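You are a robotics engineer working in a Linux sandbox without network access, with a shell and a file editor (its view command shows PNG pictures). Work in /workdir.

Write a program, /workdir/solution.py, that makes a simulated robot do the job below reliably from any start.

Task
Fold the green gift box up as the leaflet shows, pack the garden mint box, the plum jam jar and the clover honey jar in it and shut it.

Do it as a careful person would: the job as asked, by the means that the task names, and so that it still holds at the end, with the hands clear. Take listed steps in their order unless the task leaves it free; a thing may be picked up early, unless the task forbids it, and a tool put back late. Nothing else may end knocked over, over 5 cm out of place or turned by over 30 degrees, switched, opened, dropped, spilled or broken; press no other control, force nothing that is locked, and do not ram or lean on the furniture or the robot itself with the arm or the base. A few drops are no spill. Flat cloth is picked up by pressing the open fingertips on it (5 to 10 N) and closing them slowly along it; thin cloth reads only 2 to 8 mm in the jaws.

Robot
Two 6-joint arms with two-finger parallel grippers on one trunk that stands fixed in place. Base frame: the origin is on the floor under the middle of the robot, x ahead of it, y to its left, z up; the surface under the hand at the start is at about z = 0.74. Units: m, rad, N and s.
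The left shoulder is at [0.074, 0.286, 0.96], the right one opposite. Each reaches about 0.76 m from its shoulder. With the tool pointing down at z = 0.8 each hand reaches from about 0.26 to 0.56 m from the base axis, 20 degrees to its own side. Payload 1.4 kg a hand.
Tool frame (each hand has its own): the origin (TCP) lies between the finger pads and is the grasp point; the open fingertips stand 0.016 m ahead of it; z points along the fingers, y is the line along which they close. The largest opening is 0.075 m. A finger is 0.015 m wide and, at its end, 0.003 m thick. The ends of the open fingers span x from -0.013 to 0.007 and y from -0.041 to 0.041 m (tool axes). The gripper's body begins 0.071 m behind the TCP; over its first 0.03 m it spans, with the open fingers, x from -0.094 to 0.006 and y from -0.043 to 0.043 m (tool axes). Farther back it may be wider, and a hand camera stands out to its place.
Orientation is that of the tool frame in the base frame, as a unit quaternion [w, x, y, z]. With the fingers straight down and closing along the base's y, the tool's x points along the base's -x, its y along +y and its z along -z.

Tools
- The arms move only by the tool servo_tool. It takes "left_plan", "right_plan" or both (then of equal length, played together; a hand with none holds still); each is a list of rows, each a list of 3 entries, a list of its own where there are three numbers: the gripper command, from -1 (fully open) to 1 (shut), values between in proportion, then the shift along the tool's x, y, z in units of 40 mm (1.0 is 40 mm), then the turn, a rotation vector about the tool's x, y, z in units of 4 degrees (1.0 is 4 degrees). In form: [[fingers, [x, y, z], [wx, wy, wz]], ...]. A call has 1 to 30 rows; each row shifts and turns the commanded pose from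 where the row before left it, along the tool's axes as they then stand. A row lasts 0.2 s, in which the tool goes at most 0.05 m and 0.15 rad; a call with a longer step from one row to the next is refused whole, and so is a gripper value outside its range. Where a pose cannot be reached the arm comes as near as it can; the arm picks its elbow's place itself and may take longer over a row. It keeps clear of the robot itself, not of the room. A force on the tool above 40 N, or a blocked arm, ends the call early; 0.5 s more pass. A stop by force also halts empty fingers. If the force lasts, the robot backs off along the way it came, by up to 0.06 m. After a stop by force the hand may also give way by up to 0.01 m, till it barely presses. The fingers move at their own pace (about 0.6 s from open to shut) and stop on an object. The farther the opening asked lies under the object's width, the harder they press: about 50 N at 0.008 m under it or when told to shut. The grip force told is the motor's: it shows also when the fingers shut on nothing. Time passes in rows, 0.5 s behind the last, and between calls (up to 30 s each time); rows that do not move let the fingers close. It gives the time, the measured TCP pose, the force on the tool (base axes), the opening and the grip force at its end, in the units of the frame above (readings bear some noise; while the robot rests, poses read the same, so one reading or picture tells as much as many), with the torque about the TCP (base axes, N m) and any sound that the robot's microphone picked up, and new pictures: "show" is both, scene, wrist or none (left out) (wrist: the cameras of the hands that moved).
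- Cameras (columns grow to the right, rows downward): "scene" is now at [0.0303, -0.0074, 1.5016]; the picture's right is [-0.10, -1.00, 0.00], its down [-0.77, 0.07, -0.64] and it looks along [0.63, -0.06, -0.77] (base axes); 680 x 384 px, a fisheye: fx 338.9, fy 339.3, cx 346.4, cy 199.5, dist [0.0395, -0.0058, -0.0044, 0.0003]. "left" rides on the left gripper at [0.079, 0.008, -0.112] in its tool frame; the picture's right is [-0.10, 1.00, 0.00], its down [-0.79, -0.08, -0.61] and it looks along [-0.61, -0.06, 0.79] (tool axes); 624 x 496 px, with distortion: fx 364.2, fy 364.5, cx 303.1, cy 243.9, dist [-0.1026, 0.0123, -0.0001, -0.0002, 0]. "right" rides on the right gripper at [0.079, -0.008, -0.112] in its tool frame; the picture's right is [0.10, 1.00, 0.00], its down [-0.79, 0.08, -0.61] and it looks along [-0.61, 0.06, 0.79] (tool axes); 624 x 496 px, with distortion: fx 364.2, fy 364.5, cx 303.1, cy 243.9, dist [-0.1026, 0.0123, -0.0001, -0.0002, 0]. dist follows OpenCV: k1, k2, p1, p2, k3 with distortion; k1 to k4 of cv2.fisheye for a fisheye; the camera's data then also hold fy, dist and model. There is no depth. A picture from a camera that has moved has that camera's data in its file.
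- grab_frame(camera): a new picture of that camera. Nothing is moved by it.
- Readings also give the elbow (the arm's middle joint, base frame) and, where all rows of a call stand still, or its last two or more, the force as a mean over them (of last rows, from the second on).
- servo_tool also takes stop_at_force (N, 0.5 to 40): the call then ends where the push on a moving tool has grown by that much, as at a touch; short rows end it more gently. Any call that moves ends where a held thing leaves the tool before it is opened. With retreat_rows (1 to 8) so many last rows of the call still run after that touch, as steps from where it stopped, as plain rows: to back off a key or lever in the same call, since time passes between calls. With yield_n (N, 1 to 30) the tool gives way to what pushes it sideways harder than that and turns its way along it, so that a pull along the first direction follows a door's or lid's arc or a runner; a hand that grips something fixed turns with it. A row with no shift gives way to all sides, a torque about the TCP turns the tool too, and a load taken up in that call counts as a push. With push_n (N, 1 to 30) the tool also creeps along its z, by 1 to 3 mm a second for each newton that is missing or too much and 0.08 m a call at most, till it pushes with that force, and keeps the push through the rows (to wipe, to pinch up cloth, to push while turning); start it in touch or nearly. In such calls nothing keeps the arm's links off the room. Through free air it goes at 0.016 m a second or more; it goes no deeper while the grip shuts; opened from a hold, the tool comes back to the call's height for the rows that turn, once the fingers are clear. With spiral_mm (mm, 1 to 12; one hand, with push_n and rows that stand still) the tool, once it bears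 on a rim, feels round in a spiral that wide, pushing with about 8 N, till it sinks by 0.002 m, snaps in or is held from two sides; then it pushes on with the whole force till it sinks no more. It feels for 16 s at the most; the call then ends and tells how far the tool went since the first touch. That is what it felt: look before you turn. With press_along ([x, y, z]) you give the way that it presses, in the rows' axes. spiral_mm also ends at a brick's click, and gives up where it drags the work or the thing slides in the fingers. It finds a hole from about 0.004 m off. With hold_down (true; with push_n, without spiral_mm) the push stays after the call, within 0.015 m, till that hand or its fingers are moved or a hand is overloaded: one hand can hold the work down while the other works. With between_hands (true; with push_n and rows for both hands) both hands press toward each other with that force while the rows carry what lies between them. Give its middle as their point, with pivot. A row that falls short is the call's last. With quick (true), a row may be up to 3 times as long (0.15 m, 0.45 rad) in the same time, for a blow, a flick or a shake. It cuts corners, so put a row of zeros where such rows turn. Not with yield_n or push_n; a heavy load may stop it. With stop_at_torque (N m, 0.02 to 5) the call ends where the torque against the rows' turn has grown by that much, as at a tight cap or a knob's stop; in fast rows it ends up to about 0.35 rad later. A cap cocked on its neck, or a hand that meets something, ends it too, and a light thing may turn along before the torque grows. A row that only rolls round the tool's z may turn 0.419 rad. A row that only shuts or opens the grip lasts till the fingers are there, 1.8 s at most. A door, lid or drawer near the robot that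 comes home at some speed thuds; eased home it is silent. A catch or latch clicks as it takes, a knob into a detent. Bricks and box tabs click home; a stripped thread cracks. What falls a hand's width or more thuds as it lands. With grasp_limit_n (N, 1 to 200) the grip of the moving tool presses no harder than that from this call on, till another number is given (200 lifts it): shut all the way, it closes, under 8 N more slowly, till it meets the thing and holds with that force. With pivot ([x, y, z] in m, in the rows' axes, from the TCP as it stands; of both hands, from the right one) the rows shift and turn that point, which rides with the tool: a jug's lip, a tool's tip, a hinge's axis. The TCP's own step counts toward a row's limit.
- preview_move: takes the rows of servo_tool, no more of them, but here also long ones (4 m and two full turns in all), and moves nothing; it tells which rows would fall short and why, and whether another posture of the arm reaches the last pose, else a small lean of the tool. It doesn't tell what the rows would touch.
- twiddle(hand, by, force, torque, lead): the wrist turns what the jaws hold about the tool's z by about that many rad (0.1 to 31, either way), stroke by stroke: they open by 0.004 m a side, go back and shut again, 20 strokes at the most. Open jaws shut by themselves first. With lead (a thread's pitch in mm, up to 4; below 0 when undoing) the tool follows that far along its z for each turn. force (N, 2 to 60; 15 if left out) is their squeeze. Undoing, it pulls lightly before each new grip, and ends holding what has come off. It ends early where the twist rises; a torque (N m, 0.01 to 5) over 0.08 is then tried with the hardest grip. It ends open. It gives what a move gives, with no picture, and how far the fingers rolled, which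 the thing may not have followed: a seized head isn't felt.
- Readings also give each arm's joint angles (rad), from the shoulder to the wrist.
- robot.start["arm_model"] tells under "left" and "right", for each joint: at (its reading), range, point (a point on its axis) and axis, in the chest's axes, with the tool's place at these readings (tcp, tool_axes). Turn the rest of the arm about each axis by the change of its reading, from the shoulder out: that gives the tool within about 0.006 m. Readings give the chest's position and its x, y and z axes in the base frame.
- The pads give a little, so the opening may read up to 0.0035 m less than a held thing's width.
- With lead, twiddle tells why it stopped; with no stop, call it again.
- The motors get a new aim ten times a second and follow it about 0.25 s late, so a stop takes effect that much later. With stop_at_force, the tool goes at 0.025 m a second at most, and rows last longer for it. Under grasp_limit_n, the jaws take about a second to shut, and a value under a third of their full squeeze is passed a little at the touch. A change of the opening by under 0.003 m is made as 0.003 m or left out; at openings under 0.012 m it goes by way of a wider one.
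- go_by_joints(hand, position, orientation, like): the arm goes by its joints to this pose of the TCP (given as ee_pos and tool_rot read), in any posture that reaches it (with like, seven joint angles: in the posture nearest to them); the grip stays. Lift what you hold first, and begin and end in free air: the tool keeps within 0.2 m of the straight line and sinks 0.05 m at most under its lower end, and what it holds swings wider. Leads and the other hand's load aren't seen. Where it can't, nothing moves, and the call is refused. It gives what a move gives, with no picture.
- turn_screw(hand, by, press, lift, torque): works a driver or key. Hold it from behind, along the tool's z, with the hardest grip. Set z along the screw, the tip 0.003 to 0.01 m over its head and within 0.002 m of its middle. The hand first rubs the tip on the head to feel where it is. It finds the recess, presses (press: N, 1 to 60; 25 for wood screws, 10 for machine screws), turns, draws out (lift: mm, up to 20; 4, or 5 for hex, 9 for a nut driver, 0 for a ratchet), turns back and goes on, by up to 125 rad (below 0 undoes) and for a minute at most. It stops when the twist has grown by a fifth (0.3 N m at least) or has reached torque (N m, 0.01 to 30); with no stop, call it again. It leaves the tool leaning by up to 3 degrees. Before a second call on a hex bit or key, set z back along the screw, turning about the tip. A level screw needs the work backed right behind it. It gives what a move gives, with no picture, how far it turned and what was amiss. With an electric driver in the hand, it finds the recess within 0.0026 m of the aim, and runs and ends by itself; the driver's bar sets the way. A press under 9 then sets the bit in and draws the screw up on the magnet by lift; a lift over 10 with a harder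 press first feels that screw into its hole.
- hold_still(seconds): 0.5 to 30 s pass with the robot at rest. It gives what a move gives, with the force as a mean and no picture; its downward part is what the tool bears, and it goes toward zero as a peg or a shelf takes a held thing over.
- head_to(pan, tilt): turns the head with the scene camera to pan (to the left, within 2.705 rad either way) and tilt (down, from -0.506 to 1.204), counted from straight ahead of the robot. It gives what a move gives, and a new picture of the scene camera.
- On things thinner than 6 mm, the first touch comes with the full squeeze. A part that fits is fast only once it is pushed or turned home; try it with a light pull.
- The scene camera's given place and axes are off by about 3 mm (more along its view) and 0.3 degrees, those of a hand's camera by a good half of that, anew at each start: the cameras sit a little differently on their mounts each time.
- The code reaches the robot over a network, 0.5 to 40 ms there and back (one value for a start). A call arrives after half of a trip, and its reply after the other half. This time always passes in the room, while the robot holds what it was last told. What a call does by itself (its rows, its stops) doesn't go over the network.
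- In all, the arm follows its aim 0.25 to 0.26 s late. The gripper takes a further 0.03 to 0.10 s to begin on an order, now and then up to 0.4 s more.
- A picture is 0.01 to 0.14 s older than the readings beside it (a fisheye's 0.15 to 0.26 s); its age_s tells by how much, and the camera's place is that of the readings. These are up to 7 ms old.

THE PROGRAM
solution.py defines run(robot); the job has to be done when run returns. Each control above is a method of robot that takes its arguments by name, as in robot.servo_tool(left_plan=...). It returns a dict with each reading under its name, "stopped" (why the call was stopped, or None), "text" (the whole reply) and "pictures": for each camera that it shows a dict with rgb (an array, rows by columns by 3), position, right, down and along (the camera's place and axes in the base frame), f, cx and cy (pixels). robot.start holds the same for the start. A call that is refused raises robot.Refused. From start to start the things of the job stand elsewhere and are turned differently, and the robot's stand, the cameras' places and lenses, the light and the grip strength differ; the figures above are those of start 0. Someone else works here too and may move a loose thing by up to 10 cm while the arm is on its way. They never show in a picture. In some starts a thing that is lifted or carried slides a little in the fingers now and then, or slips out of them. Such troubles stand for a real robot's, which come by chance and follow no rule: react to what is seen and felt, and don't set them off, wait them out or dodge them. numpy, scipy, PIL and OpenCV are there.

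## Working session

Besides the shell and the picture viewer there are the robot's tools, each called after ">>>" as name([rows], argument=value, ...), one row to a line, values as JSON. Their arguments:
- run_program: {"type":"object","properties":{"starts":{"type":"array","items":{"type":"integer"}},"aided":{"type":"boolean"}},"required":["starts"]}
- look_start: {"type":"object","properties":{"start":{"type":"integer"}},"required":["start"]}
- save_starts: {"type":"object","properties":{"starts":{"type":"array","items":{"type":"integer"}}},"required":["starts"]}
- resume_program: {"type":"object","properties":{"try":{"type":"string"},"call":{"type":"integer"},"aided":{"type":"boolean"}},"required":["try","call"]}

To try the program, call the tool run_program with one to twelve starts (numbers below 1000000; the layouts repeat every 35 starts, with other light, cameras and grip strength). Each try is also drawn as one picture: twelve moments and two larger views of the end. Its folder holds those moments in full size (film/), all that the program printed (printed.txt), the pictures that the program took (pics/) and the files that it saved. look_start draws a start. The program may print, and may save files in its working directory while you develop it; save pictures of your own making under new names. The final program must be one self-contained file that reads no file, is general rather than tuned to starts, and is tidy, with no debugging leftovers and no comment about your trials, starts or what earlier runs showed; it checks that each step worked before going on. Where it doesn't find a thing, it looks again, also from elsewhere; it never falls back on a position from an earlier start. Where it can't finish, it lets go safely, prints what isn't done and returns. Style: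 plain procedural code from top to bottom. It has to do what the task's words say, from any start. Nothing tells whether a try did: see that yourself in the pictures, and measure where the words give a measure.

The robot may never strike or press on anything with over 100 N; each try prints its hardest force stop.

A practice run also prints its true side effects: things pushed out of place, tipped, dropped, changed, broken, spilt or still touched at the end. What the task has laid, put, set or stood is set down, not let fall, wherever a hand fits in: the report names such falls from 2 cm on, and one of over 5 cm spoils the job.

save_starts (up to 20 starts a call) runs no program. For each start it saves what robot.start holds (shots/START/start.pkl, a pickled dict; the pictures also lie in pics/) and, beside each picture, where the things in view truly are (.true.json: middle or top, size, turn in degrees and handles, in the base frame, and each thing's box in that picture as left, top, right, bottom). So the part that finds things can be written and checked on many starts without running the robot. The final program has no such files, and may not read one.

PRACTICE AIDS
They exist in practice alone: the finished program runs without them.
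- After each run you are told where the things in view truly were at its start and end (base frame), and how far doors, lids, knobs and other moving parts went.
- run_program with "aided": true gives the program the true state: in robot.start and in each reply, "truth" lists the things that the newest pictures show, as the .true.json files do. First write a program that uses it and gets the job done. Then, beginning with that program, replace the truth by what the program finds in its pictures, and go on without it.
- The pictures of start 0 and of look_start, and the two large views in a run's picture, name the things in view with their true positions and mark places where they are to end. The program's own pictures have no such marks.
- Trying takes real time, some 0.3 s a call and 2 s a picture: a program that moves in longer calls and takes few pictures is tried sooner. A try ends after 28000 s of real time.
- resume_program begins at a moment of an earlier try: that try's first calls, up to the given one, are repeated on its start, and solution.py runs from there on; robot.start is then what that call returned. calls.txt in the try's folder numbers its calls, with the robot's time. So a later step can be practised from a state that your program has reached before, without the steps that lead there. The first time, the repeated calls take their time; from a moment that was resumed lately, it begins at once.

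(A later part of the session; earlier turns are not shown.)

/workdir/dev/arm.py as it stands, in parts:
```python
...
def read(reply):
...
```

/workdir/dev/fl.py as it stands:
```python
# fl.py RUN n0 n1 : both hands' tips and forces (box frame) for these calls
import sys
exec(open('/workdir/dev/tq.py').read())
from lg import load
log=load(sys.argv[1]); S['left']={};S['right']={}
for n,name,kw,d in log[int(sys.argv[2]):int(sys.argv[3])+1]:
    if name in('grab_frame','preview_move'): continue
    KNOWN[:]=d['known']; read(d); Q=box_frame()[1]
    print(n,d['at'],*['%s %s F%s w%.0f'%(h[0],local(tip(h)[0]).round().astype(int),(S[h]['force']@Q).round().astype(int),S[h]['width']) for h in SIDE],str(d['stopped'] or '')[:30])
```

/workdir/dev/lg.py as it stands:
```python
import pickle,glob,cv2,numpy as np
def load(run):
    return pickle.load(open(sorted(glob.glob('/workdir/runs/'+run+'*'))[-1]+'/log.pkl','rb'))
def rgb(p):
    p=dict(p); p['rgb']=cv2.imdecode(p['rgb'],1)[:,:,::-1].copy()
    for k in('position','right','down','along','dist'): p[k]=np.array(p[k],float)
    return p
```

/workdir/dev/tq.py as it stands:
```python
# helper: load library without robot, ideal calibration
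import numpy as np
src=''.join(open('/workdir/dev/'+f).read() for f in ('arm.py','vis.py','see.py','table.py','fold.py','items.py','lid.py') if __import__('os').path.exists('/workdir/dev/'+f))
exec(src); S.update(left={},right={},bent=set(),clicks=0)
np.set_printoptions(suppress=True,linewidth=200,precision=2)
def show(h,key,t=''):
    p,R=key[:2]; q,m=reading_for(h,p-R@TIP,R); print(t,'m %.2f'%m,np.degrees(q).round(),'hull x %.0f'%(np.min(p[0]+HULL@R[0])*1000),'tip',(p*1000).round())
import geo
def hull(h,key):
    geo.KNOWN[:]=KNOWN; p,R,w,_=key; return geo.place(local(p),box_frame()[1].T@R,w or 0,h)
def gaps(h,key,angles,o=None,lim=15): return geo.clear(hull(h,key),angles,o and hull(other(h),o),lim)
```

>>> run_program(starts=[5,22,1,17,24,15,30,0], aided=true)

```text
start 5: the program ran to its end; ended at 761 s after 596 calls; force stops 1, the hardest at 43 N; side effects: gift box front is still touched; picture: runs/078_start5/film.png
truly, at the start (base frame, m): green gift box middle [0.359, 0.138, 0.741], turned -82.0 degrees; garden mint box middle [0.359, -0.195, 0.758], turned 62.0 degrees; green gift box inside top [0.363, 0.138, 0.743], turned -82.0 degrees; plum jam jar middle [0.505, -0.274, 0.764], turned 62.0 degrees; clover honey jar middle [0.432, -0.234, 0.764], turned 62.0 degrees; green gift box front wall middle [0.27, 0.125, 0.741], turned to 0.0 degrees (shut 90.0, open 0.0); green gift box right front ear middle [0.288, 0.005, 0.741], turned to -0.0 degrees (shut 90.0, open 0.0); green gift box right outer wall middle [0.378, 0.009, 0.741], turned to -0.0 degrees (shut 90.0, open 0.0); green gift box right wall top middle [0.383, -0.026, 0.741], turned to 0.0 degrees (shut 90.0, open 0.0); green gift box back wall middle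 [0.449, 0.151, 0.741], turned to -0.0 degrees (shut 90.0, open 0.0); preserves tray middle [0.43, -0.233, 0.745], turned 62.0 degrees; green gift box right back ear middle [0.465, 0.03, 0.741], turned to 0.0 degrees (shut 90.0, open 0.0); green gift box right inner wall middle [0.388, -0.06, 0.741], turned to 0.0 degrees (shut 90.0, open 0.0); green gift box left front ear middle [0.253, 0.245, 0.741], turned to -0.0 degrees (shut 90.0, open 0.0); green gift box left outer wall middle [0.34, 0.266, 0.741], turned to -0.0 degrees (shut 90.0, open 0.0); green gift box left back ear middle [0.43, 0.27, 0.741], turned to 0.0 degrees (shut 90.0, open 0.0)
truly, at the end (base frame, m): green gift box middle [0.366, 0.181, 0.742], turned -79.0 degrees; garden mint box middle [0.359, -0.225, 0.758], turned 61.0 degrees; green gift box inside top [0.369, 0.181, 0.743], turned -79.0 degrees; plum jam jar middle [0.479, -0.289, 0.764], turned 58.0 degrees; clover honey jar middle [0.432, -0.266, 0.764], turned 61.0 degrees; green gift box left front ear middle [0.272, 0.28, 0.773], turned to -39.4 degrees (shut 90.0, open 0.0); green gift box front wall middle [0.31, 0.17, 0.773], turned to 95.2 degrees (shut 90.0, open 0.0); green gift box right front ear middle [0.345, 0.057, 0.771], turned to 30.3 degrees (shut 90.0, open 0.0); green gift box left outer wall middle [0.341, 0.308, 0.742], turned to 0.3 degrees (shut 90.0, open 0.0); green gift box right inner wall middle [0.402, -0.012, 0.756], turned to 26.8 degrees (shut 90.0, open 0.0); green gift box left wall top middle [0.335, 0.342, 0.742], turned to -1.0 degrees (shut 90.0, open 0.0); green gift box right wall top middle [0.396, 0.019, 0.742], turned to 0.9 degrees (shut 90.0, open 0.0); green gift box right outer wall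 middle [0.39, 0.053, 0.742], turned to -0.5 degrees (shut 90.0, open 0.0); green gift box left inner wall middle [0.328, 0.374, 0.752], turned to 21.0 degrees (shut 90.0, open 0.0); green gift box left back ear middle [0.435, 0.292, 0.768], turned to 86.2 degrees (shut 90.0, open 0.0); green gift box back wall middle [0.455, 0.198, 0.742], turned to -0.0 degrees (shut 90.0, open 0.0)
truly, parts that move: green gift box front wall turns from 90 (shut) to 0 (open) degrees: 0 at the start, 0 to 158.6 on the way, 95.2 at the end; green gift box right front ear turns from 90 (shut) to 0 (open) degrees: -0 at the start, -70.4 to 35.8 on the way, 30.3 at the end; green gift box right outer wall turns from 90 (shut) to 0 (open) degrees: -0 at the start, -0.6 to 0.8 on the way, -0.5 at the end; green gift box right wall top turns from 90 (shut) to 0 (open) degrees: 0 at the start, -0.8 to 0.9 on the way, 0.9 at the end; green gift box back wall turns from 90 (shut) to 0 (open) degrees: -0 at the start, -0.3 to 0.5 on the way, -0 at the end; green gift box right back ear turns from 90 (shut) to 0 (open) degrees: 0 at the start, 0 to 149 on the way, 86.6 at the end; green gift box right inner wall turns from 90 (shut) to 0 (open) degrees: 0 at the start, 0 to 59.2 on the way, 26.8 at the end; green gift box left front ear turns from 90 (shut) to 0 (open) degrees: -0 at the start, -70.4 to 0.1 on the way, -39.4 at the end
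RuntimeError: the right front ear does not stay in

start 22: the program ran to its end; ended at 760 s after 715 calls; force stops 0; side effects: gift tray was pushed out of place; picture: runs/078_start22/film.png
truly, at the start (base frame, m): green gift box middle [0.391, 0.318, 0.741], turned -124.0 degrees; garden mint box middle [0.277, -0.127, 0.758], turned 128.0 degrees; green gift box inside top [0.394, 0.316, 0.743], turned -124.0 degrees; plum jam jar middle [0.409, -0.026, 0.764], turned 128.0 degrees; clover honey jar middle [0.343, -0.076, 0.764], turned 128.0 degrees; preserves tray middle [0.341, -0.078, 0.745], turned 128.0 degrees; green gift box front wall middle [0.316, 0.368, 0.741], turned to 0.0 degrees (shut 90.0, open 0.0); green gift box right front ear middle [0.249, 0.268, 0.741], turned to -0.0 degrees (shut 90.0, open 0.0); green gift box right outer wall middle [0.318, 0.21, 0.741], turned to -0.0 degrees (shut 90.0, open 0.0); green gift box right inner wall middle [0.279, 0.153, 0.741], turned to 0.0 degrees (shut 90.0, open 0.0); green gift box right wall top middle [0.298, 0.181, 0.741], turned to 0.0 degrees (shut 90.0, open 0.0); green gift box back wall middle [0.466, 0.267, 0.741], turned to -0.0 degrees (shut 90.0, open 0.0); green gift box right back ear middle [0.397, 0.167, 0.741], turned to 0.0 degrees (shut 90.0, open 0.0); green gift box left front ear middle [0.385, 0.468, 0.741], turned to -0.0 degrees (shut 90.0, open 0.0); green gift box left outer wall middle [0.464, 0.425, 0.741], turned to -0.0 degrees (shut 90.0, open 0.0); green gift box right lid wing middle [0.478, 0.125, 0.741], turned to 0.0 degrees (shut 90.0, open 0.0)
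truly, at the end (base frame, m): green gift box middle [0.329, 0.169, 0.742], turned -86.0 degrees; garden mint box middle [0.28, -0.347, 0.758], turned 127.0 degrees; green gift box inside top [0.333, 0.169, 0.743], turned -86.0 degrees; plum jam jar middle [0.412, -0.246, 0.764], turned 127.0 degrees; clover honey jar middle [0.346, -0.297, 0.764], turned 127.0 degrees; green gift box front wall middle [0.239, 0.164, 0.742], turned to 0.0 degrees (shut 90.0, open 0.0); green gift box left front ear middle [0.233, 0.285, 0.742], turned to 0.2 degrees (shut 90.0, open 0.0); green gift box right inner wall middle [0.342, -0.027, 0.755], turned to 25.4 degrees (shut 90.0, open 0.0); green gift box right wall top middle [0.34, 0.005, 0.742], turned to -0.1 degrees (shut 90.0, open 0.0); green gift box left outer wall middle [0.321, 0.299, 0.742], turned to 0.0 degrees (shut 90.0, open 0.0); green gift box right outer wall middle [0.338, 0.039, 0.742], turned to 0.0 degrees (shut 90.0, open 0.0); green gift box right back ear middle [0.424, 0.079, 0.768], turned to 86.8 degrees (shut 90.0, open 0.0); green gift box right front ear middle [0.248, 0.043, 0.742], turned to 0.1 degrees (shut 90.0, open 0.0); green gift box left back ear middle [0.412, 0.275, 0.767], turned to 76.9 degrees (shut 90.0, open 0.0); green gift box left inner wall middle [0.317, 0.365, 0.755], turned to 25.3 degrees (shut 90.0, open 0.0); green gift box back wall middle [0.42, 0.175, 0.742], turned to -0.0 degrees (shut 90.0, open 0.0)
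truly, parts that move: green gift box front wall turns from 90 (shut) to 0 (open) degrees: 0 at the start, 0 to 0.1 on the way, 0 at the end; green gift box right front ear turns from 90 (shut) to 0 (open) degrees: -0 at the start, -0 to 0.1 on the way, 0.1 at the end; green gift box right outer wall turns from 90 (shut) to 0 (open) degrees: -0 at the start, -0.1 to 0.1 on the way, 0 at the end; green gift box right inner wall turns from 90 (shut) to 0 (open) degrees: 0 at the start, 0 to 58.7 on the way, 25.4 at the end; green gift box right wall top turns from 90 (shut) to 0 (open) degrees: 0 at the start, -0.5 to 0.1 on the way, -0.1 at the end; green gift box back wall turns from 90 (shut) to 0 (open) degrees: -0 at the start, -0.1 to 0.3 on the way, -0 at the end; green gift box right back ear turns from 90 (shut) to 0 (open) degrees: 0 at the start, 0 to 149.1 on the way, 86.8 at the end; green gift box left front ear turns from 90 (shut) to 0 (open) degrees: -0 at the start, -0 to 0.2 on the way, 0.2 at the end
RuntimeError: the front does not stay bent

start 1: the program ran to its end; ended at 571 s after 564 calls; force stops 1, the hardest at 40 N; side effects: gift box is still touched; picture: runs/078_start1/film.png
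truly, at the start (base frame, m): green gift box middle [0.317, 0.13, 0.741], turned -52.0 degrees; garden mint box middle [0.27, -0.373, 0.758], turned 156.0 degrees; green gift box inside top [0.32, 0.132, 0.743], turned -52.0 degrees; plum jam jar middle [0.336, -0.221, 0.764], turned 156.0 degrees; clover honey jar middle [0.303, -0.297, 0.764], turned 156.0 degrees; preserves tray middle [0.302, -0.298, 0.745], turned 156.0 degrees; green gift box front wall middle [0.246, 0.074, 0.741], turned to 0.0 degrees (shut 90.0, open 0.0); green gift box right front ear middle [0.321, -0.021, 0.741], turned to -0.0 degrees (shut 90.0, open 0.0); green gift box right outer wall middle [0.397, 0.028, 0.741], turned to -0.0 degrees (shut 90.0, open 0.0); green gift box right wall top middle [0.419, 0.0, 0.741], turned to 0.0 degrees (shut 90.0, open 0.0); green gift box left front ear middle [0.172, 0.17, 0.741], turned to -0.0 degrees (shut 90.0, open 0.0); green gift box right inner wall middle [0.44, -0.027, 0.741], turned to 0.0 degrees (shut 90.0, open 0.0); green gift box back wall middle [0.388, 0.186, 0.741], turned to -0.0 degrees (shut 90.0, open 0.0); green gift box right back ear middle [0.462, 0.09, 0.741], turned to 0.0 degrees (shut 90.0, open 0.0); green gift box left outer wall middle [0.236, 0.232, 0.741], turned to -0.0 degrees (shut 90.0, open 0.0); green gift box left wall top middle [0.215, 0.259, 0.741], turned to -0.0 degrees (shut 90.0, open 0.0)
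truly, at the end (base frame, m): green gift box middle [0.322, 0.178, 0.742], turned -76.0 degrees; garden mint box middle [0.27, -0.373, 0.758], turned 156.0 degrees; green gift box inside top [0.326, 0.179, 0.743], turned -76.0 degrees; plum jam jar middle [0.336, -0.221, 0.764], turned 156.0 degrees; clover honey jar middle [0.303, -0.297, 0.764], turned 156.0 degrees; green gift box front wall middle [0.238, 0.157, 0.755], turned to 26.5 degrees (shut 90.0, open 0.0); green gift box left front ear middle [0.209, 0.274, 0.755], turned to 0.0 degrees (shut 90.0, open 0.0); green gift box left outer wall middle [0.29, 0.304, 0.742], turned to 0.6 degrees (shut 90.0, open 0.0); green gift box right inner wall middle [0.37, -0.013, 0.754], turned to 23.3 degrees (shut 90.0, open 0.0); green gift box right wall top middle [0.363, 0.018, 0.742], turned to -0.5 degrees (shut 90.0, open 0.0); green gift box left wall top middle [0.282, 0.338, 0.742], turned to -0.4 degrees (shut 90.0, open 0.0); green gift box right front ear middle [0.268, 0.039, 0.755], turned to 0.0 degrees (shut 90.0, open 0.0); green gift box right outer wall middle [0.354, 0.052, 0.742], turned to 0.5 degrees (shut 90.0, open 0.0); green gift box left inner wall middle [0.274, 0.368, 0.756], turned to 25.7 degrees (shut 90.0, open 0.0); green gift box back wall middle [0.41, 0.2, 0.741], turned to -0.0 degrees (shut 90.0, open 0.0); green gift box right back ear middle [0.432, 0.107, 0.768], turned to 87.1 degrees (shut 90.0, open 0.0)
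truly, parts that move: green gift box front wall turns from 90 (shut) to 0 (open) degrees: 0 at the start, 0 to 59.3 on the way, 26.5 at the end; green gift box right front ear turns from 90 (shut) to 0 (open) degrees: -0 at the start, -0 to 0.1 on the way, 0 at the end; green gift box right outer wall turns from 90 (shut) to 0 (open) degrees: -0 at the start, -0 to 2.3 on the way, 0.5 at the end; green gift box right wall top turns from 90 (shut) to 0 (open) degrees: 0 at the start, -0.8 to 0.1 on the way, -0.5 at the end; green gift box left front ear turns from 90 (shut) to 0 (open) degrees: -0 at the start, -0 to -0 on the way, 0 at the end; green gift box right inner wall turns from 90 (shut) to 0 (open) degrees: 0 at the start, 0 to 59.7 on the way, 23.3 at the end; green gift box back wall turns from 90 (shut) to 0 (open) degrees: -0 at the start, -1 to 0.1 on the way, -0 at the end; green gift box right back ear turns from 90 (shut) to 0 (open) degrees: 0 at the start, 0 to 149.9 on the way, 87.1 at the end
RuntimeError: a move was cut short

start 17: the program ran to its end; ended at 880 s after 761 calls; force stops 1, the hardest at 40 N; side effects: none; picture: runs/078_start17/film.png
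truly, at the start (base frame, m): green gift box middle [0.36, 0.221, 0.741], turned -83.0 degrees; garden mint box middle [0.593, -0.155, 0.758], turned -49.0 degrees; green gift box inside top [0.364, 0.221, 0.743], turned -83.0 degrees; plum jam jar middle [0.466, -0.263, 0.764], turned -50.0 degrees; clover honey jar middle [0.529, -0.209, 0.764], turned -49.0 degrees; green gift box right front ear middle [0.286, 0.09, 0.741], turned to -0.0 degrees (shut 90.0, open 0.0); green gift box front wall middle [0.27, 0.21, 0.741], turned to 0.0 degrees (shut 90.0, open 0.0); green gift box right outer wall middle [0.375, 0.092, 0.741], turned to -0.0 degrees (shut 90.0, open 0.0); green gift box right wall top middle [0.38, 0.057, 0.741], turned to 0.0 degrees (shut 90.0, open 0.0); green gift box right inner wall middle [0.384, 0.023, 0.741], turned to 0.0 degrees (shut 90.0, open 0.0); green gift box right back ear middle [0.463, 0.111, 0.741], turned to 0.0 degrees (shut 90.0, open 0.0); green gift box left front ear middle [0.257, 0.33, 0.741], turned to -0.0 degrees (shut 90.0, open 0.0); green gift box back wall middle [0.45, 0.232, 0.741], turned to -0.0 degrees (shut 90.0, open 0.0); green gift box left outer wall middle [0.344, 0.35, 0.741], turned to -0.0 degrees (shut 90.0, open 0.0); green gift box right lid wing middle [0.552, 0.133, 0.741], turned to 0.0 degrees (shut 90.0, open 0.0); green gift box left wall top middle [0.34, 0.384, 0.741], turned to 0.0 degrees (shut 90.0, open 0.0)
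truly, at the end (base frame, m): green gift box middle [0.418, 0.154, 0.741], turned -93.0 degrees; garden mint box middle [0.593, -0.155, 0.758], turned -49.0 degrees; green gift box inside top [0.422, 0.154, 0.743], turned -93.0 degrees; clover honey jar middle [0.529, -0.209, 0.764], turned -49.0 degrees; green gift box right wall top middle [0.414, 0.059, 0.805], turned to 88.4 degrees (shut 90.0, open 0.0); green gift box right front ear middle [0.38, 0.061, 0.773], turned to 89.5 degrees (shut 90.0, open 0.0); green gift box right inner wall middle [0.414, 0.063, 0.774], turned to 91.0 degrees (shut 90.0, open 0.0); green gift box right outer wall middle [0.413, 0.056, 0.773], turned to 89.5 degrees (shut 90.0, open 0.0); green gift box right lid wing middle [0.477, 0.041, 0.863], turned to -1.2 degrees (shut 90.0, open 0.0); green gift box left inner wall middle [0.427, 0.327, 0.785], turned to 65.8 degrees (shut 90.0, open 0.0); green gift box left lid wing middle [0.483, 0.261, 0.863], turned to 10.4 degrees (shut 90.0, open 0.0); green gift box front wall middle [0.358, 0.157, 0.773], turned to 88.1 degrees (shut 90.0, open 0.0); green gift box lid middle [0.482, 0.151, 0.862], turned to -1.0 degrees (shut 90.0, open 0.0); green gift box left wall top middle [0.426, 0.318, 0.754], turned to 1.0 degrees (shut 90.0, open 0.0); green gift box back wall middle [0.478, 0.151, 0.773], turned to 88.4 degrees (shut 90.0, open 0.0); green gift box tuck flap middle [0.486, 0.151, 0.947], turned to -1.2 degrees (shut 90.0, open 0.0)
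truly, parts that move: green gift box right front ear turns from 90 (shut) to 0 (open) degrees: -0 at the start, -52.3 to 156.6 on the way, 89.5 at the end; green gift box front wall turns from 90 (shut) to 0 (open) degrees: 0 at the start, 0 to 153 on the way, 88.1 at the end; green gift box right outer wall turns from 90 (shut) to 0 (open) degrees: -0 at the start, -0.1 to 90.5 on the way, 89.5 at the end; green gift box right wall top turns from 90 (shut) to 0 (open) degrees: 0 at the start, -0.6 to 89.9 on the way, 88.4 at the end; green gift box right inner wall turns from 90 (shut) to 0 (open) degrees: 0 at the start, 0 to 139.7 on the way, 91 at the end; green gift box right back ear turns from 90 (shut) to 0 (open) degrees: 0 at the start, 0 to 150.1 on the way, 90 at the end; green gift box left front ear turns from 90 (shut) to 0 (open) degrees: -0 at the start, -46.7 to 152.5 on the way, 66.1 at the end; green gift box back wall turns from 90 (shut) to 0 (open) degrees: -0 at the start, -0.1 to 91.2 on the way, 88.4 at the end
RuntimeError: the box is not seen as expected

start 24: the program ran to its end; ended at 1113 s after 952 calls; force stops 1, the hardest at 44 N; side effects: gift box lid is still touched; gift box left dust is still touched; picture: runs/078_start24/film.png
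truly, at the start (base frame, m): green gift box middle [0.354, 0.13, 0.741], turned -102.0 degrees; garden mint box middle [0.553, -0.182, 0.758], turned -82.0 degrees; green gift box inside top [0.358, 0.129, 0.743], turned -102.0 degrees; plum jam jar middle [0.389, -0.204, 0.764], turned -82.0 degrees; clover honey jar middle [0.471, -0.193, 0.764], turned -82.0 degrees; green gift box right outer wall middle [0.326, 0.003, 0.741], turned to -0.0 degrees (shut 90.0, open 0.0); green gift box front wall middle [0.265, 0.149, 0.741], turned to 0.0 degrees (shut 90.0, open 0.0); green gift box right front ear middle [0.241, 0.03, 0.741], turned to -0.0 degrees (shut 90.0, open 0.0); green gift box right wall top middle [0.319, -0.031, 0.741], turned to 0.0 degrees (shut 90.0, open 0.0); green gift box back wall middle [0.442, 0.111, 0.741], turned to -0.0 degrees (shut 90.0, open 0.0); green gift box right back ear middle [0.415, -0.008, 0.741], turned to 0.0 degrees (shut 90.0, open 0.0); green gift box right inner wall middle [0.311, -0.065, 0.741], turned to 0.0 degrees (shut 90.0, open 0.0); green gift box left outer wall middle [0.381, 0.257, 0.741], turned to -0.0 degrees (shut 90.0, open 0.0); green gift box left front ear middle [0.292, 0.267, 0.741], turned to -0.0 degrees (shut 90.0, open 0.0); green gift box lid middle [0.529, 0.092, 0.741], turned to -0.0 degrees (shut 90.0, open 0.0); green gift box right lid wing middle [0.506, -0.016, 0.741], turned to 0.0 degrees (shut 90.0, open 0.0)
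truly, at the end (base frame, m): green gift box middle [0.313, 0.134, 0.748], turned -72.0 degrees; garden mint box middle [0.555, -0.202, 0.758], turned -83.0 degrees; green gift box inside top [0.317, 0.136, 0.75], turned -72.0 degrees; plum jam jar middle [0.39, -0.222, 0.764], turned -83.0 degrees; clover honey jar middle [0.472, -0.212, 0.764], turned -83.0 degrees; green gift box left lid wing middle [0.354, 0.27, 0.859], turned to -4.1 degrees (shut 90.0, open 0.0); green gift box lid middle [0.386, 0.164, 0.864], turned to 27.8 degrees (shut 90.0, open 0.0); green gift box right lid wing middle [0.42, 0.06, 0.871], turned to -1.4 degrees (shut 90.0, open 0.0); green gift box left back ear middle [0.328, 0.242, 0.782], turned to 86.6 degrees (shut 90.0, open 0.0); green gift box right inner wall middle [0.355, 0.0, 0.832], turned to 63.6 degrees (shut 90.0, open 0.0); green gift box tuck flap middle [0.378, 0.167, 0.949], turned to -1.2 degrees (shut 90.0, open 0.0); green gift box right wall top middle [0.357, -0.005, 0.799], turned to -1.4 degrees (shut 90.0, open 0.0); green gift box back wall middle [0.381, 0.158, 0.778], turned to 66.4 degrees (shut 90.0, open 0.0); green gift box right back ear middle [0.386, 0.059, 0.792], turned to 88.0 degrees (shut 90.0, open 0.0); green gift box left front ear middle [0.252, 0.219, 0.771], turned to 82.4 degrees (shut 90.0, open 0.0); green gift box right outer wall middle [0.35, 0.019, 0.776], turned to 40.3 degrees (shut 90.0, open 0.0)
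truly, parts that move: green gift box right outer wall turns from 90 (shut) to 0 (open) degrees: -0 at the start, -0.1 to 91.6 on the way, 40.3 at the end; green gift box front wall turns from 90 (shut) to 0 (open) degrees: 0 at the start, 0 to 158.9 on the way, 91.6 at the end; green gift box right front ear turns from 90 (shut) to 0 (open) degrees: -0 at the start, -70.3 to 156.1 on the way, 89.5 at the end; green gift box right wall top turns from 90 (shut) to 0 (open) degrees: 0 at the start, -17.5 to 16.9 on the way, -1.4 at the end; green gift box back wall turns from 90 (shut) to 0 (open) degrees: -0 at the start, -0.9 to 91.2 on the way, 66.4 at the end; green gift box right back ear turns from 90 (shut) to 0 (open) degrees: 0 at the start, 0 to 161.5 on the way, 88 at the end; green gift box right inner wall turns from 90 (shut) to 0 (open) degrees: 0 at the start, 0 to 139.9 on the way, 63.6 at the end; green gift box left outer wall turns from 90 (shut) to 0 (open) degrees: -0 at the start, -0.2 to 14.8 on the way, 3 at the end
RuntimeError: the box is not seen as expected

start 15: the program ran to its end; ended at 588 s after 490 calls; force stops 1, the hardest at 45 N; side effects: gift tray was pushed out of place; picture: runs/078_start15/film.png
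truly, at the start (base frame, m): green gift box middle [0.328, 0.26, 0.741], turned -89.0 degrees; garden mint box middle [0.312, -0.044, 0.758], turned 11.0 degrees; green gift box inside top [0.332, 0.26, 0.743], turned -89.0 degrees; plum jam jar middle [0.343, -0.207, 0.764], turned 11.0 degrees; clover honey jar middle [0.328, -0.125, 0.764], turned 11.0 degrees; preserves tray middle [0.327, -0.123, 0.745], turned 11.0 degrees; green gift box right inner wall middle [0.333, 0.061, 0.741], turned to 0.0 degrees (shut 90.0, open 0.0); green gift box right wall top middle [0.332, 0.095, 0.741], turned to 0.0 degrees (shut 90.0, open 0.0); green gift box right front ear middle [0.242, 0.136, 0.741], turned to -0.0 degrees (shut 90.0, open 0.0); green gift box right outer wall middle [0.332, 0.13, 0.741], turned to -0.0 degrees (shut 90.0, open 0.0); green gift box front wall middle [0.238, 0.258, 0.741], turned to 0.0 degrees (shut 90.0, open 0.0); green gift box back wall middle [0.419, 0.262, 0.741], turned to -0.0 degrees (shut 90.0, open 0.0); green gift box left outer wall middle [0.325, 0.39, 0.741], turned to -0.0 degrees (shut 90.0, open 0.0); green gift box right back ear middle [0.421, 0.141, 0.741], turned to 0.0 degrees (shut 90.0, open 0.0); green gift box left front ear middle [0.236, 0.379, 0.741], turned to -0.0 degrees (shut 90.0, open 0.0); green gift box left back ear middle [0.414, 0.383, 0.741], turned to 0.0 degrees (shut 90.0, open 0.0)
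truly, at the end (base frame, m): green gift box middle [0.38, 0.162, 0.742], turned -91.0 degrees; garden mint box middle [0.32, -0.176, 0.758], turned 9.0 degrees; green gift box inside top [0.384, 0.162, 0.743], turned -91.0 degrees; plum jam jar middle [0.346, -0.34, 0.764], turned 9.0 degrees; clover honey jar middle [0.333, -0.258, 0.764], turned 9.0 degrees; green gift box front wall middle [0.315, 0.163, 0.772], turned to 78.8 degrees (shut 90.0, open 0.0); green gift box left front ear middle [0.314, 0.284, 0.77], turned to -7.3 degrees (shut 90.0, open 0.0); green gift box right inner wall middle [0.376, -0.035, 0.753], turned to 21.8 degrees (shut 90.0, open 0.0); green gift box left outer wall middle [0.382, 0.292, 0.742], turned to 0.0 degrees (shut 90.0, open 0.0); green gift box right wall top middle [0.377, -0.003, 0.742], turned to -0.9 degrees (shut 90.0, open 0.0); green gift box right front ear middle [0.309, 0.042, 0.77], turned to -7.3 degrees (shut 90.0, open 0.0); green gift box right outer wall middle [0.377, 0.032, 0.742], turned to 0.1 degrees (shut 90.0, open 0.0); green gift box right back ear middle [0.467, 0.064, 0.768], turned to 87.2 degrees (shut 90.0, open 0.0); green gift box left inner wall middle [0.383, 0.359, 0.754], turned to 24.5 degrees (shut 90.0, open 0.0); green gift box left back ear middle [0.471, 0.257, 0.768], turned to 86.3 degrees (shut 90.0, open 0.0); green gift box back wall middle [0.47, 0.161, 0.742], turned to -0.0 degrees (shut 90.0, open 0.0)
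truly, parts that move: green gift box right inner wall turns from 90 (shut) to 0 (open) degrees: 0 at the start, -0.1 to 58.9 on the way, 21.8 at the end; green gift box right wall top turns from 90 (shut) to 0 (open) degrees: 0 at the start, -1.9 to 0.7 on the way, -0.9 at the end; green gift box right front ear turns from 90 (shut) to 0 (open) degrees: -0 at the start, -21.9 to -0 on the way, -7.3 at the end; green gift box right outer wall turns from 90 (shut) to 0 (open) degrees: -0 at the start, -0 to 0.3 on the way, 0.1 at the end; green gift box front wall turns from 90 (shut) to 0 (open) degrees: 0 at the start, 0 to 144.5 on the way, 78.8 at the end; green gift box back wall turns from 90 (shut) to 0 (open) degrees: -0 at the start, -0.3 to -0 on the way, -0 at the end; green gift box left outer wall turns from 90 (shut) to 0 (open) degrees: -0 at the start, -0 to 0.2 on the way, 0 at the end; green gift box right back ear turns from 90 (shut) to 0 (open) degrees: 0 at the start, 0 to 149.9 on the way, 87.2 at the end
RuntimeError: the box is not seen as expected

start 30: the program ran to its end; ended at 1184 s after 958 calls; force stops 0; side effects: none; picture: runs/078_start30/film.png
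truly, at the start (base frame, m): green gift box middle [0.456, 0.274, 0.741], turned -108.0 degrees; garden mint box middle [0.626, -0.175, 0.758], turned -118.0 degrees; green gift box inside top [0.459, 0.273, 0.743], turned -108.0 degrees; plum jam jar middle [0.479, -0.097, 0.764], turned -118.0 degrees; clover honey jar middle [0.553, -0.136, 0.764], turned -118.0 degrees; green gift box right front ear middle [0.333, 0.186, 0.741], turned to -0.0 degrees (shut 90.0, open 0.0); green gift box front wall middle [0.37, 0.302, 0.741], turned to 0.0 degrees (shut 90.0, open 0.0); green gift box right outer wall middle [0.415, 0.15, 0.741], turned to -0.0 degrees (shut 90.0, open 0.0); green gift box right wall top middle [0.405, 0.117, 0.741], turned to 0.0 degrees (shut 90.0, open 0.0); green gift box right inner wall middle [0.394, 0.085, 0.741], turned to 0.0 degrees (shut 90.0, open 0.0); green gift box right back ear middle [0.503, 0.131, 0.741], turned to 0.0 degrees (shut 90.0, open 0.0); green gift box left front ear middle [0.408, 0.417, 0.741], turned to -0.0 degrees (shut 90.0, open 0.0); green gift box back wall middle [0.542, 0.246, 0.741], turned to -0.0 degrees (shut 90.0, open 0.0); green gift box left outer wall middle [0.496, 0.398, 0.741], turned to -0.0 degrees (shut 90.0, open 0.0); green gift box left wall top middle [0.507, 0.431, 0.741], turned to 0.0 degrees (shut 90.0, open 0.0); green gift box left back ear middle [0.578, 0.362, 0.741], turned to 0.0 degrees (shut 90.0, open 0.0)
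truly, at the end (base frame, m): green gift box middle [0.412, 0.167, 0.741], turned -89.0 degrees; green gift box left wall top middle [0.411, 0.262, 0.805], turned to 87.0 degrees (shut 90.0, open 0.0); green gift box left outer wall middle [0.411, 0.265, 0.773], turned to 89.6 degrees (shut 90.0, open 0.0); green gift box left inner wall middle [0.411, 0.258, 0.774], turned to 92.4 degrees (shut 90.0, open 0.0); green gift box lid middle [0.413, 0.167, 0.802], turned to 91.4 degrees (shut 90.0, open 0.0); green gift box front wall middle [0.353, 0.166, 0.773], turned to 89.5 degrees (shut 90.0, open 0.0); green gift box back wall middle [0.471, 0.167, 0.773], turned to 90.9 degrees (shut 90.0, open 0.0); green gift box right wall top middle [0.413, 0.071, 0.805], turned to 86.0 degrees (shut 90.0, open 0.0); green gift box right inner wall middle [0.413, 0.075, 0.774], turned to 93.3 degrees (shut 90.0, open 0.0)
truly, parts that move: green gift box right front ear turns from 90 (shut) to 0 (open) degrees: -0 at the start, -34.8 to 155.2 on the way, 89.5 at the end; green gift box front wall turns from 90 (shut) to 0 (open) degrees: 0 at the start, 0 to 148.6 on the way, 89.5 at the end; green gift box right outer wall turns from 90 (shut) to 0 (open) degrees: -0 at the start, -0 to 90.5 on the way, 89.6 at the end; green gift box right wall top turns from 90 (shut) to 0 (open) degrees: 0 at the start, -0.5 to 90.2 on the way, 86 at the end; green gift box right inner wall turns from 90 (shut) to 0 (open) degrees: 0 at the start, -0.1 to 140.6 on the way, 93.3 at the end; green gift box right back ear turns from 90 (shut) to 0 (open) degrees: 0 at the start, 0 to 149.3 on the way, 89.5 at the end; green gift box left front ear turns from 90 (shut) to 0 (open) degrees: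 -0 at the start, -34.8 to 154.6 on the way, 89.5 at the end; green gift box back wall turns from 90 (shut) to 0 (open) degrees: -0 at the start, -0.2 to 91.2 on the way, 90.9 at the end

start 0: the program ran to its end; ended at 578 s after 510 calls; force stops 1, the hardest at 40 N; side effects: gift box is still touched; picture: runs/078_start0/film.png
truly, at the start (base frame, m): green gift box middle [0.42, 0.139, 0.741], turned -61.0 degrees; garden mint box middle [0.487, -0.324, 0.758], turned -112.0 degrees; green gift box inside top [0.424, 0.141, 0.743], turned -61.0 degrees; plum jam jar middle [0.334, -0.261, 0.764], turned -112.0 degrees; clover honey jar middle [0.41, -0.293, 0.764], turned -112.0 degrees; preserves tray middle [0.412, -0.294, 0.745], turned -112.0 degrees; green gift box front wall middle [0.342, 0.095, 0.741], turned to 0.0 degrees (shut 90.0, open 0.0); green gift box right front ear middle [0.402, -0.01, 0.741], turned to -0.0 degrees (shut 90.0, open 0.0); green gift box left front ear middle [0.283, 0.201, 0.741], turned to -0.0 degrees (shut 90.0, open 0.0); green gift box right outer wall middle [0.484, 0.026, 0.741], turned to -0.0 degrees (shut 90.0, open 0.0); green gift box right inner wall middle [0.518, -0.035, 0.741], turned to 0.0 degrees (shut 90.0, open 0.0); green gift box right wall top middle [0.501, -0.005, 0.741], turned to 0.0 degrees (shut 90.0, open 0.0); green gift box left outer wall middle [0.357, 0.253, 0.741], turned to -0.0 degrees (shut 90.0, open 0.0); green gift box left wall top middle [0.34, 0.283, 0.741], turned to 0.0 degrees (shut 90.0, open 0.0); green gift box back wall middle [0.5, 0.184, 0.741], turned to -0.0 degrees (shut 90.0, open 0.0); green gift box left inner wall middle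 [0.323, 0.313, 0.741], turned to 0.0 degrees (shut 90.0, open 0.0)
truly, at the end (base frame, m): green gift box middle [0.348, 0.178, 0.742], turned -82.0 degrees; garden mint box middle [0.487, -0.324, 0.758], turned -112.0 degrees; green gift box inside top [0.352, 0.178, 0.743], turned -82.0 degrees; plum jam jar middle [0.334, -0.261, 0.764], turned -112.0 degrees; clover honey jar middle [0.41, -0.293, 0.764], turned -112.0 degrees; green gift box front wall middle [0.26, 0.165, 0.752], turned to 19.9 degrees (shut 90.0, open 0.0); green gift box left front ear middle [0.244, 0.285, 0.752], turned to 0.1 degrees (shut 90.0, open 0.0); green gift box left outer wall middle [0.329, 0.306, 0.742], turned to 0.1 degrees (shut 90.0, open 0.0); green gift box right inner wall middle [0.376, -0.017, 0.754], turned to 24.3 degrees (shut 90.0, open 0.0); green gift box right wall top middle [0.372, 0.015, 0.742], turned to -0.2 degrees (shut 90.0, open 0.0); green gift box right front ear middle [0.279, 0.045, 0.752], turned to 0.1 degrees (shut 90.0, open 0.0); green gift box right outer wall middle [0.367, 0.049, 0.742], turned to 0.1 degrees (shut 90.0, open 0.0); green gift box right back ear middle [0.45, 0.095, 0.768], turned to 86.7 degrees (shut 90.0, open 0.0); green gift box back wall middle [0.438, 0.191, 0.742], turned to 0.0 degrees (shut 90.0, open 0.0); green gift box left back ear middle [0.422, 0.286, 0.768], turned to 86.5 degrees (shut 90.0, open 0.0); green gift box right lid wing middle [0.542, 0.094, 0.742], turned to 0.2 degrees (shut 90.0, open 0.0)
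truly, parts that move: green gift box front wall turns from 90 (shut) to 0 (open) degrees: 0 at the start, 0 to 51.6 on the way, 19.9 at the end; green gift box right front ear turns from 90 (shut) to 0 (open) degrees: -0 at the start, -0 to 0.1 on the way, 0.1 at the end; green gift box left front ear turns from 90 (shut) to 0 (open) degrees: -0 at the start, -0 to 0.1 on the way, 0.1 at the end; green gift box right outer wall turns from 90 (shut) to 0 (open) degrees: -0 at the start, -0.1 to 0.1 on the way, 0.1 at the end; green gift box right inner wall turns from 90 (shut) to 0 (open) degrees: 0 at the start, 0 to 59.3 on the way, 24.3 at the end; green gift box right wall top turns from 90 (shut) to 0 (open) degrees: 0 at the start, -0.5 to 0.2 on the way, -0.2 at the end; green gift box left outer wall turns from 90 (shut) to 0 (open) degrees: -0 at the start, -0 to 0.1 on the way, 0.1 at the end; green gift box left wall top turns from 90 (shut) to 0 (open) degrees: 0 at the start, -0.6 to 0.1 on the way, -0.3 at the end
RuntimeError: a move was cut short
```

```bash
cd /workdir/dev && cat > pin.py <<'E'
import sys,re,glob
for pat in sys.argv[1:]:
  for run in sorted(glob.glob('/workdir/runs/'+pat+'*')):
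    L=open(run+'/out.txt').read().split('\n'); out=[]; cur=None; k=0
    for l in L:
        l=re.sub(r'\[ +','[',re.sub(r' +',' ',l)).replace('. ',' ').replace('.]',']').replace(' ]',']')
        m=re.match(r'L #(\d+) pinch:\d+ (\d+) (\d+) (\S+) .* (\w+) (-?\d+)\((-?\d+)\) \|',l)
        if m:
            if m[5]!=cur: out.append('\n  F x%s yaw%s'%(m[2],m[4]) if m[5]=='F' else ' %s'%m[5])
            cur=m[5]; out.append(' <%s>'%m[7] if cur=='F' or m[7] not in('0','-0') else ''); continue
        if cur!='F':
            if 'STOP' in l and 'pinch' in l: out.append(' STOP')
            continue
        m=re.match(r' m #\d+ pinch:(\d+) (bear \d+ )?l .* err \[(.*)\] F \[(\S+) (\S+) (\S+)\] w (\S+)',l)
        if m and m[2]: out.append(' ff%s:%s(%s)'%(m[2][5:-1],m[6],m[3].replace(' ',',')))
        elif m and int(m[1]) in (22,25): out.append(' %s/w%.0f'%(m[6],float(m[7])))
        if 'STOP' in l and 'pinch' in l: out.append(' STOP')
    print(run[14:],''.join(out))
E
python3 pin.py 078; W=130 ./pr 078 'STOP|Trying|Error|out of reach'
```

```text
078_start0  ri <24> li <27> lw <19> rbe <22> <44> lbe <22> <44>
  F x398 yaw-81 <0> STOP <0> ff18:23(-7,-9,-0) 16/w56 8/w0 <0> ff22:22(-8,-10,-1) 19/w56 11/w0 <0> ff22:21(-6,-6,-0) 20/w60 9/w0 <1> ff19:19(-6,-9,-0) 15/w56 7/w0 <2> ff20:19(-6,-7,-0) 17/w60 15/w58 <20>
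078_start1  ri <23> li <26> lw <19> rbe <26> <63> lbe <12> <36>
  F x351 yaw-80 <0> ff15:21(-5,-7,1) 16/w58 13/w58 <24> ff15:20(-4,-4,1) STOP <24> <24> ff7:22(2,1,2) 25/w57 13/w57 <26>
078_start15  ri <21> li <25> lw STOP <19> rbe <27> <49> lbe <11> <37>
  F x358 yaw-79 <-0> ff23:21(-1,-6,-1) 20/w63 17/w59 <18> ff20:20(-1,-4,-0) 21/w59 15/w55 <35> <79> <79>
078_start17  ri <24> li <26> lw STOP <10> rbe <11> <32> lbe <28> <68>
  F x372 yaw-83 <-0> ff18:21(-3,-7,0) 17/w59 9/w0 <-0> ff12:20(-3,-9,0) 15/w56 4/w0 <0> ff4:21(-2,-5,1) 7/w53 1/w0 <0> ff14:19(-4,-6,0) 14/w58 13/w58 <20> ff19:19(-1,-6,0) 24/w58 17/w55 <35>
078_start22  ri <26> li <26> lw <17> rbe STOP <28> <72> lbe <22> <66>
  F x386 yaw-89 <0> ff18:20(-4,-2,1) 25/w63 10/w0 <0> ff15:24(-4,-6,1) 16/w56 7/w0 <0> ff18:23(-5,-8,1) 17/w56 9/w0 <0> ff16:21(-7,-5,1) 20/w59 8/w0 <0> ff20:21(-4,-5,1) 24/w60 10/w0 <0> ff17:19(-6,-4,1) 22/w59 7/w0 <0> ff4:21(-5,-8,1) 4/w49 1/w0 <0> ff9:22(-4,-8,1) 9/w53 2/w0 <-0> ff4:20(-4,-9,2) 3/w50 1/w0 <-0> ff4:19(-3,-6,2) 5/w48 1/w0 <0> ff11:19(-5,-4,1) 14/w59 4/w0 <0> ff16:19(-5,-6,1) 18/w56 6/w0 <0> ff4:21(-9,-9,1) 3/w50 1/w0 <-0> ff16:20(-5,-8,1) 14/w55 7/w0 <-0> ff13:19(-4,-3,1) 21/w61 5/w0
078_start24  ri <25> li <26> lw STOP <25> rbe <27> <46> lbe <27> <67>
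  F x361 yaw-89 <0> ff9:19(-6,-9,2) 13/w57 3/w0 <0> ff13:21(-2,-5,1) 22/w72 4/w1 <0> ff11:24(-4,-5,1) 14/w62 6/w25 <10> ff4:20(-1,-4,2) 13/w60 6/w56 <31> <81>
078_start30  ri <26> li <26> lw <18> rbe <23> <45> lbe <21> <48>
  F x404 yaw-88 <-0> ff22:23(-3,-9,-1) 16/w58 18/w58 <23> ff19:23(-3,-5,-2) 21/w56 16/w52 <38>
078_start5  ri <28> li <20> lw <19> rbe <22> <44> lbe <26> <49>
  F x364 yaw-82 <0> ff13:20(-4,-5,0) 15/w61 5/w1 <0> ff13:19(-3,-7,0) 13/w58 12/w57 <23> ff4:20(-4,-6,1) 9/w55 7/w50 <38> <80>
== 078_start0
! #329 pinch:19 STOP stopped in row 4 (left hand): the force on the tool passed its limit at 40 N (the readings are from after the
Trying again, as a move was cut short
Trying again, as the front does not stay bent
! #510 pinch:20 left hand out of reach, approached as far as the arm can: row 3 (row 3: the arm would meet the robot's body; short
 raise RuntimeError(trouble)
RuntimeError: a move was cut short
== 078_start1
! #456 pinch:22 STOP stopped in row 2 (left hand): the force on the tool passed its limit at 40 N (the readings are from after the
Trying again, as a move was cut short
! #498 pinch:20 left hand out of reach, approached as far as the arm can: row 3 (row 3: the arm would meet the robot's body; short
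Trying again, as a move was cut short
! #564 pinch:18 left hand out of reach, approached as far as the arm can: row 2 (row 2: the arm would meet the robot's body; short
 raise RuntimeError(trouble)
RuntimeError: a move was cut short
== 078_start15
! #253 pinch:27 STOP stopped in row 2 (left hand): the held thing left the tool; the commanded pose is now the measured one
! #429 raise_front:14 STOP stopped in row 7 (left hand): the force on the tool passed its limit at 45 N (the readings are from aft
Trying again, as a move was cut short
Trying again, as the box is not seen as expected
 raise RuntimeError('the box is not seen as expected')
RuntimeError: the box is not seen as expected
== 078_start17
! #228 pinch:27 STOP stopped in row 2 (left hand): the held thing left the tool; the commanded pose is now the measured one
Trying again, as the front does not stay bent
! #681 clamp:1 STOP stopped in row 2 (left hand): the force on the tool passed its limit at 40 N (the readings are from after the 
Trying again, as a move was cut short
Trying again, as the box is not seen as expected
Trying again, as the box is not seen as expected
Trying again, as the box is not seen as expected
 raise RuntimeError('the box is not seen as expected')
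RuntimeError: the box is not seen as expected
== 078_start22
! #248 pinch:27 STOP stopped in row 2 (left hand): the held thing left the tool; the commanded pose is now the measured one
Trying again, as the front does not stay bent
Trying again, as the front does not stay bent
 raise RuntimeError('the %s does not stay bent' % name)
RuntimeError: the front does not stay bent
== 078_start24
! #227 pinch:27 STOP stopped in row 2 (left hand): the held thing left the tool; the commanded pose is now the measured one
! #464 raise_front:14 STOP stopped in row 7 (left hand): the force on the tool passed its limit at 44 N (the readings are from aft
Trying again, as a move was cut short
Trying again, as the right front ear does not stay in
Trying again, as the right inner wall does not go down
Trying again, as the box is not seen as expected
! #787 roll_side:24 STOP stopped in row 10 (right hand): the held thing left the tool; the commanded pose is now the measured one
Trying again, as the right wall is not between the jaws
Trying again, as the right wall is not between the jaws
! #842 stand_by:1 STOP stopped in row 4 (right hand): the held thing left the tool; the commanded pose is now the measured one
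Trying again, as the box is not seen as expected
! #930 roll_side:24 STOP stopped in row 10 (right hand): the held thing left the tool; the commanded pose is now the measured one
Trying again, as the right inner wall does not go down
! #949 stand_by:1 STOP stopped in row 10 (right hand): the held thing left the tool; the commanded pose is now the measured one
 raise RuntimeError(trouble)
RuntimeError: the right inner wall does not go down
 raise RuntimeError('the box is not seen as expected')
RuntimeError: the box is not seen as expected
== 078_start30
Trying again, as something is in the way at the garden mint box
! #902 guide_tuck_in:16 STOP stopped in row 4 (right hand): the held thing left the tool; the commanded pose is now the measured o
== 078_start5
! #421 raise_front:14 STOP stopped in row 7 (left hand): the force on the tool passed its limit at 43 N (the readings are from aft
Trying again, as a move was cut short
Trying again, as the right front ear does not stay in
Trying again, as the right front ear does not stay in
 raise RuntimeError(trouble)
RuntimeError: the right front ear does not stay in
```

```bash
cd /workdir/dev && sed -i "s|def load(run):|def load(run):\n    import os\n    if os.path.isdir('/workdir/runs/'+run): return pickle.load(open('/workdir/runs/'+run+'/log.pkl','rb'))|" lg.py && for a in "5 412 422" "15 420 430" "24 456 465"; do set -- $a; python3 fl.py 078_start$1 $2 $3 | sed -E 's/  +/ /g; s/\[ /[/g' | tail -5; done; grep -E "raise_front:1[2-9]" /workdir/runs/078_start{30,17}/out.txt | sed -E 's/.*078_//; s/  +/ /g; s/\[ /[/g' | cut -c1-120 | head -24; python3 - <<'E'
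from lg import load
l=load('078_start5'); print(l[421][3]['text'][:900]); print(len(l[421][2]['left_plan']))
E
```

```text
414 raise_front:10 l [16 -86 29] F[0 0 2] w75 r [82 26 -1] F[2 -2 27] w0 
416 raise_front:11 l [19 -80 29] F[-1 -2 1] w75 r [82 26 -1] F[3 -2 26] w0 
417 brace:3 l [19 -80 29] F[-1 -2 1] w75 r [80 22 -2] F[4 1 26] w0 
419 raise_front:13 l [15 -40 64] F[0 -3 -4] w60 r [79 23 -2] F[2 1 24] w0 
421 raise_front:14 l [16 -9 36] F[-4 -4 8] w24 r [76 31 7] F[3 -1 3] w0 stopped in row 7 (left hand): 
422 raise_front:11 l [19 -86 26] F[1 0 -2] w74 r [81 27 1] F[3 -3 27] w0 
424 raise_front:11 l [20 -81 28] F[-1 0 -2] w74 r [81 27 1] F[3 -3 26] w0 
425 brace:3 l [20 -82 27] F[1 -1 -2] w74 r [81 25 -1] F[4 -1 27] w0 
427 raise_front:13 l [16 -40 62] F[0 -3 -4] w60 r [80 25 -2] F[3 -1 26] w0 
429 raise_front:14 l [16 -13 34] F[-3 -4 6] w25 r [75 33 7] F[2 0 4] w0 stopped in row 7 (left hand): 
456 raise_front:11 l [18 -83 21] F[1 1 -1] w75 r [85 26 -5] F[3 -2 28] w0 
458 raise_front:11 l [21 -86 22] F[1 1 -2] w75 r [85 26 -5] F[3 -3 27] w0 
460 brace:3 l [21 -86 22] F[1 1 -2] w75 r [85 24 -7] F[4 1 30] w0 
462 raise_front:13 l [15 -39 62] F[0 -3 -5] w60 r [84 24 -7] F[3 0 26] w0 
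464 raise_front:14 l [18 -10 37] F[-4 -4 5] w24 r [78 32 6] F[2 -2 4] w0 stopped in row 7 (left hand): 
start30/out.txt: m #373 raise_front:13 l [16.1 -41.4 63.6] err [-3. -3. -4.] F [1. -1. -3.] w 60.2 1.5
start30/out.txt: m #374 raise_front:14 l [15.7 -15.9 32.4] err [-3. -14. -2.] F [-8. -13. 24.] w 26.2 12.9
start30/out.txt: m #374 raise_front:15 settled l [15.7 -15.9 32.4] err [-3. -14. -2.] F [-8. -13. 24.] w 26.2 12.9
start30/out.txt: m #377 raise_front:18 l [19.2 -49.7 126.4] err [0. 1. -1.] F [-0. -1. -2.] w 60.2 0.0
start30/out.txt:L #379 raise_front:19 401 171 -92 err 4 3 -0 185/3,62/5 F 88(88) lfe -14(-16) rfe -17(-16) | rfe=-16 F=8
start17/out.txt: m #478 raise_front:13 l [16.3 -41.6 63.4] err [-3. -3. -4.] F [1. -3. -4.] w 59.9 1.9
start17/out.txt: m #480 raise_front:14 l [16.2 -9.6 33.7] err [-3. -8. -1.] F [-12. -13. 27.] w 23.9 0.5
start17/out.txt: m #480 raise_front:15 settled l [16.2 -9.6 33.7] err [-3. -8. -1.] F [-12. -13. 27.] w 23.9 0.5
start17/out.txt: m #484 raise_front:18 l [21.9 -51.8 127.4] err [3. -1. 0.] F [1. -1. -2.] w 59.7 0.1
start17/out.txt:L #486 raise_front:19 365 160 -84 err 1 4 -0 166/1,82/0 F 91(91) lfe -24(-25) rfe -28(-28) | rfe=-28 F=9
time_s: 517.9
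left_ee_pos: [0.3357, 0.1456, 0.7798]
left_tool_rot: [0.402, 0.641, 0.649, -0.08]
left_wrist_force: [-4.3, 3.2, 7.5]
left_torque: [0.03, 0.09, 0.0]
left_width: 0.0238
left_gripper_force: 0.0
left_joint angles: [0.403, 0.284, 0.0, 2.808, -0.71, 1.155, -0.988]
left_elbow: [0.147, 0.2629, 1.2129]
right_ee_pos: [0.3843, 0.0798, 0.7679]
right_tool_rot: [0.259, -0.639, 0.683, 0.242]
right_wrist_force: [-0.1, -2.9, 2.7]
right_torque: [-0.05, 0.02, 0.02]
right_width: 0.0
right_gripper_force: 39.6
right_joint angles: [0.759, 0.785, 0.0, 1.728, 0.051, 1.107, -0.604]
right_elbow: [0.21, -0.1579, 1.147]
left joints allow a turn about the tool's z of: [1.047, -3.316]
chest position: [-0.0001, -0.0001, 0.9599]
chest axes: [[1.0, -0.0001, 0.0003], [0.0001, 1.0, 0.0], [-0.0003, 0.0, 1.0]]
head pan, tilt: [0.099, 0.998]
stops so far: 1, the hardest at 43 N
stopped in row 7 (left hand): the 
7
```

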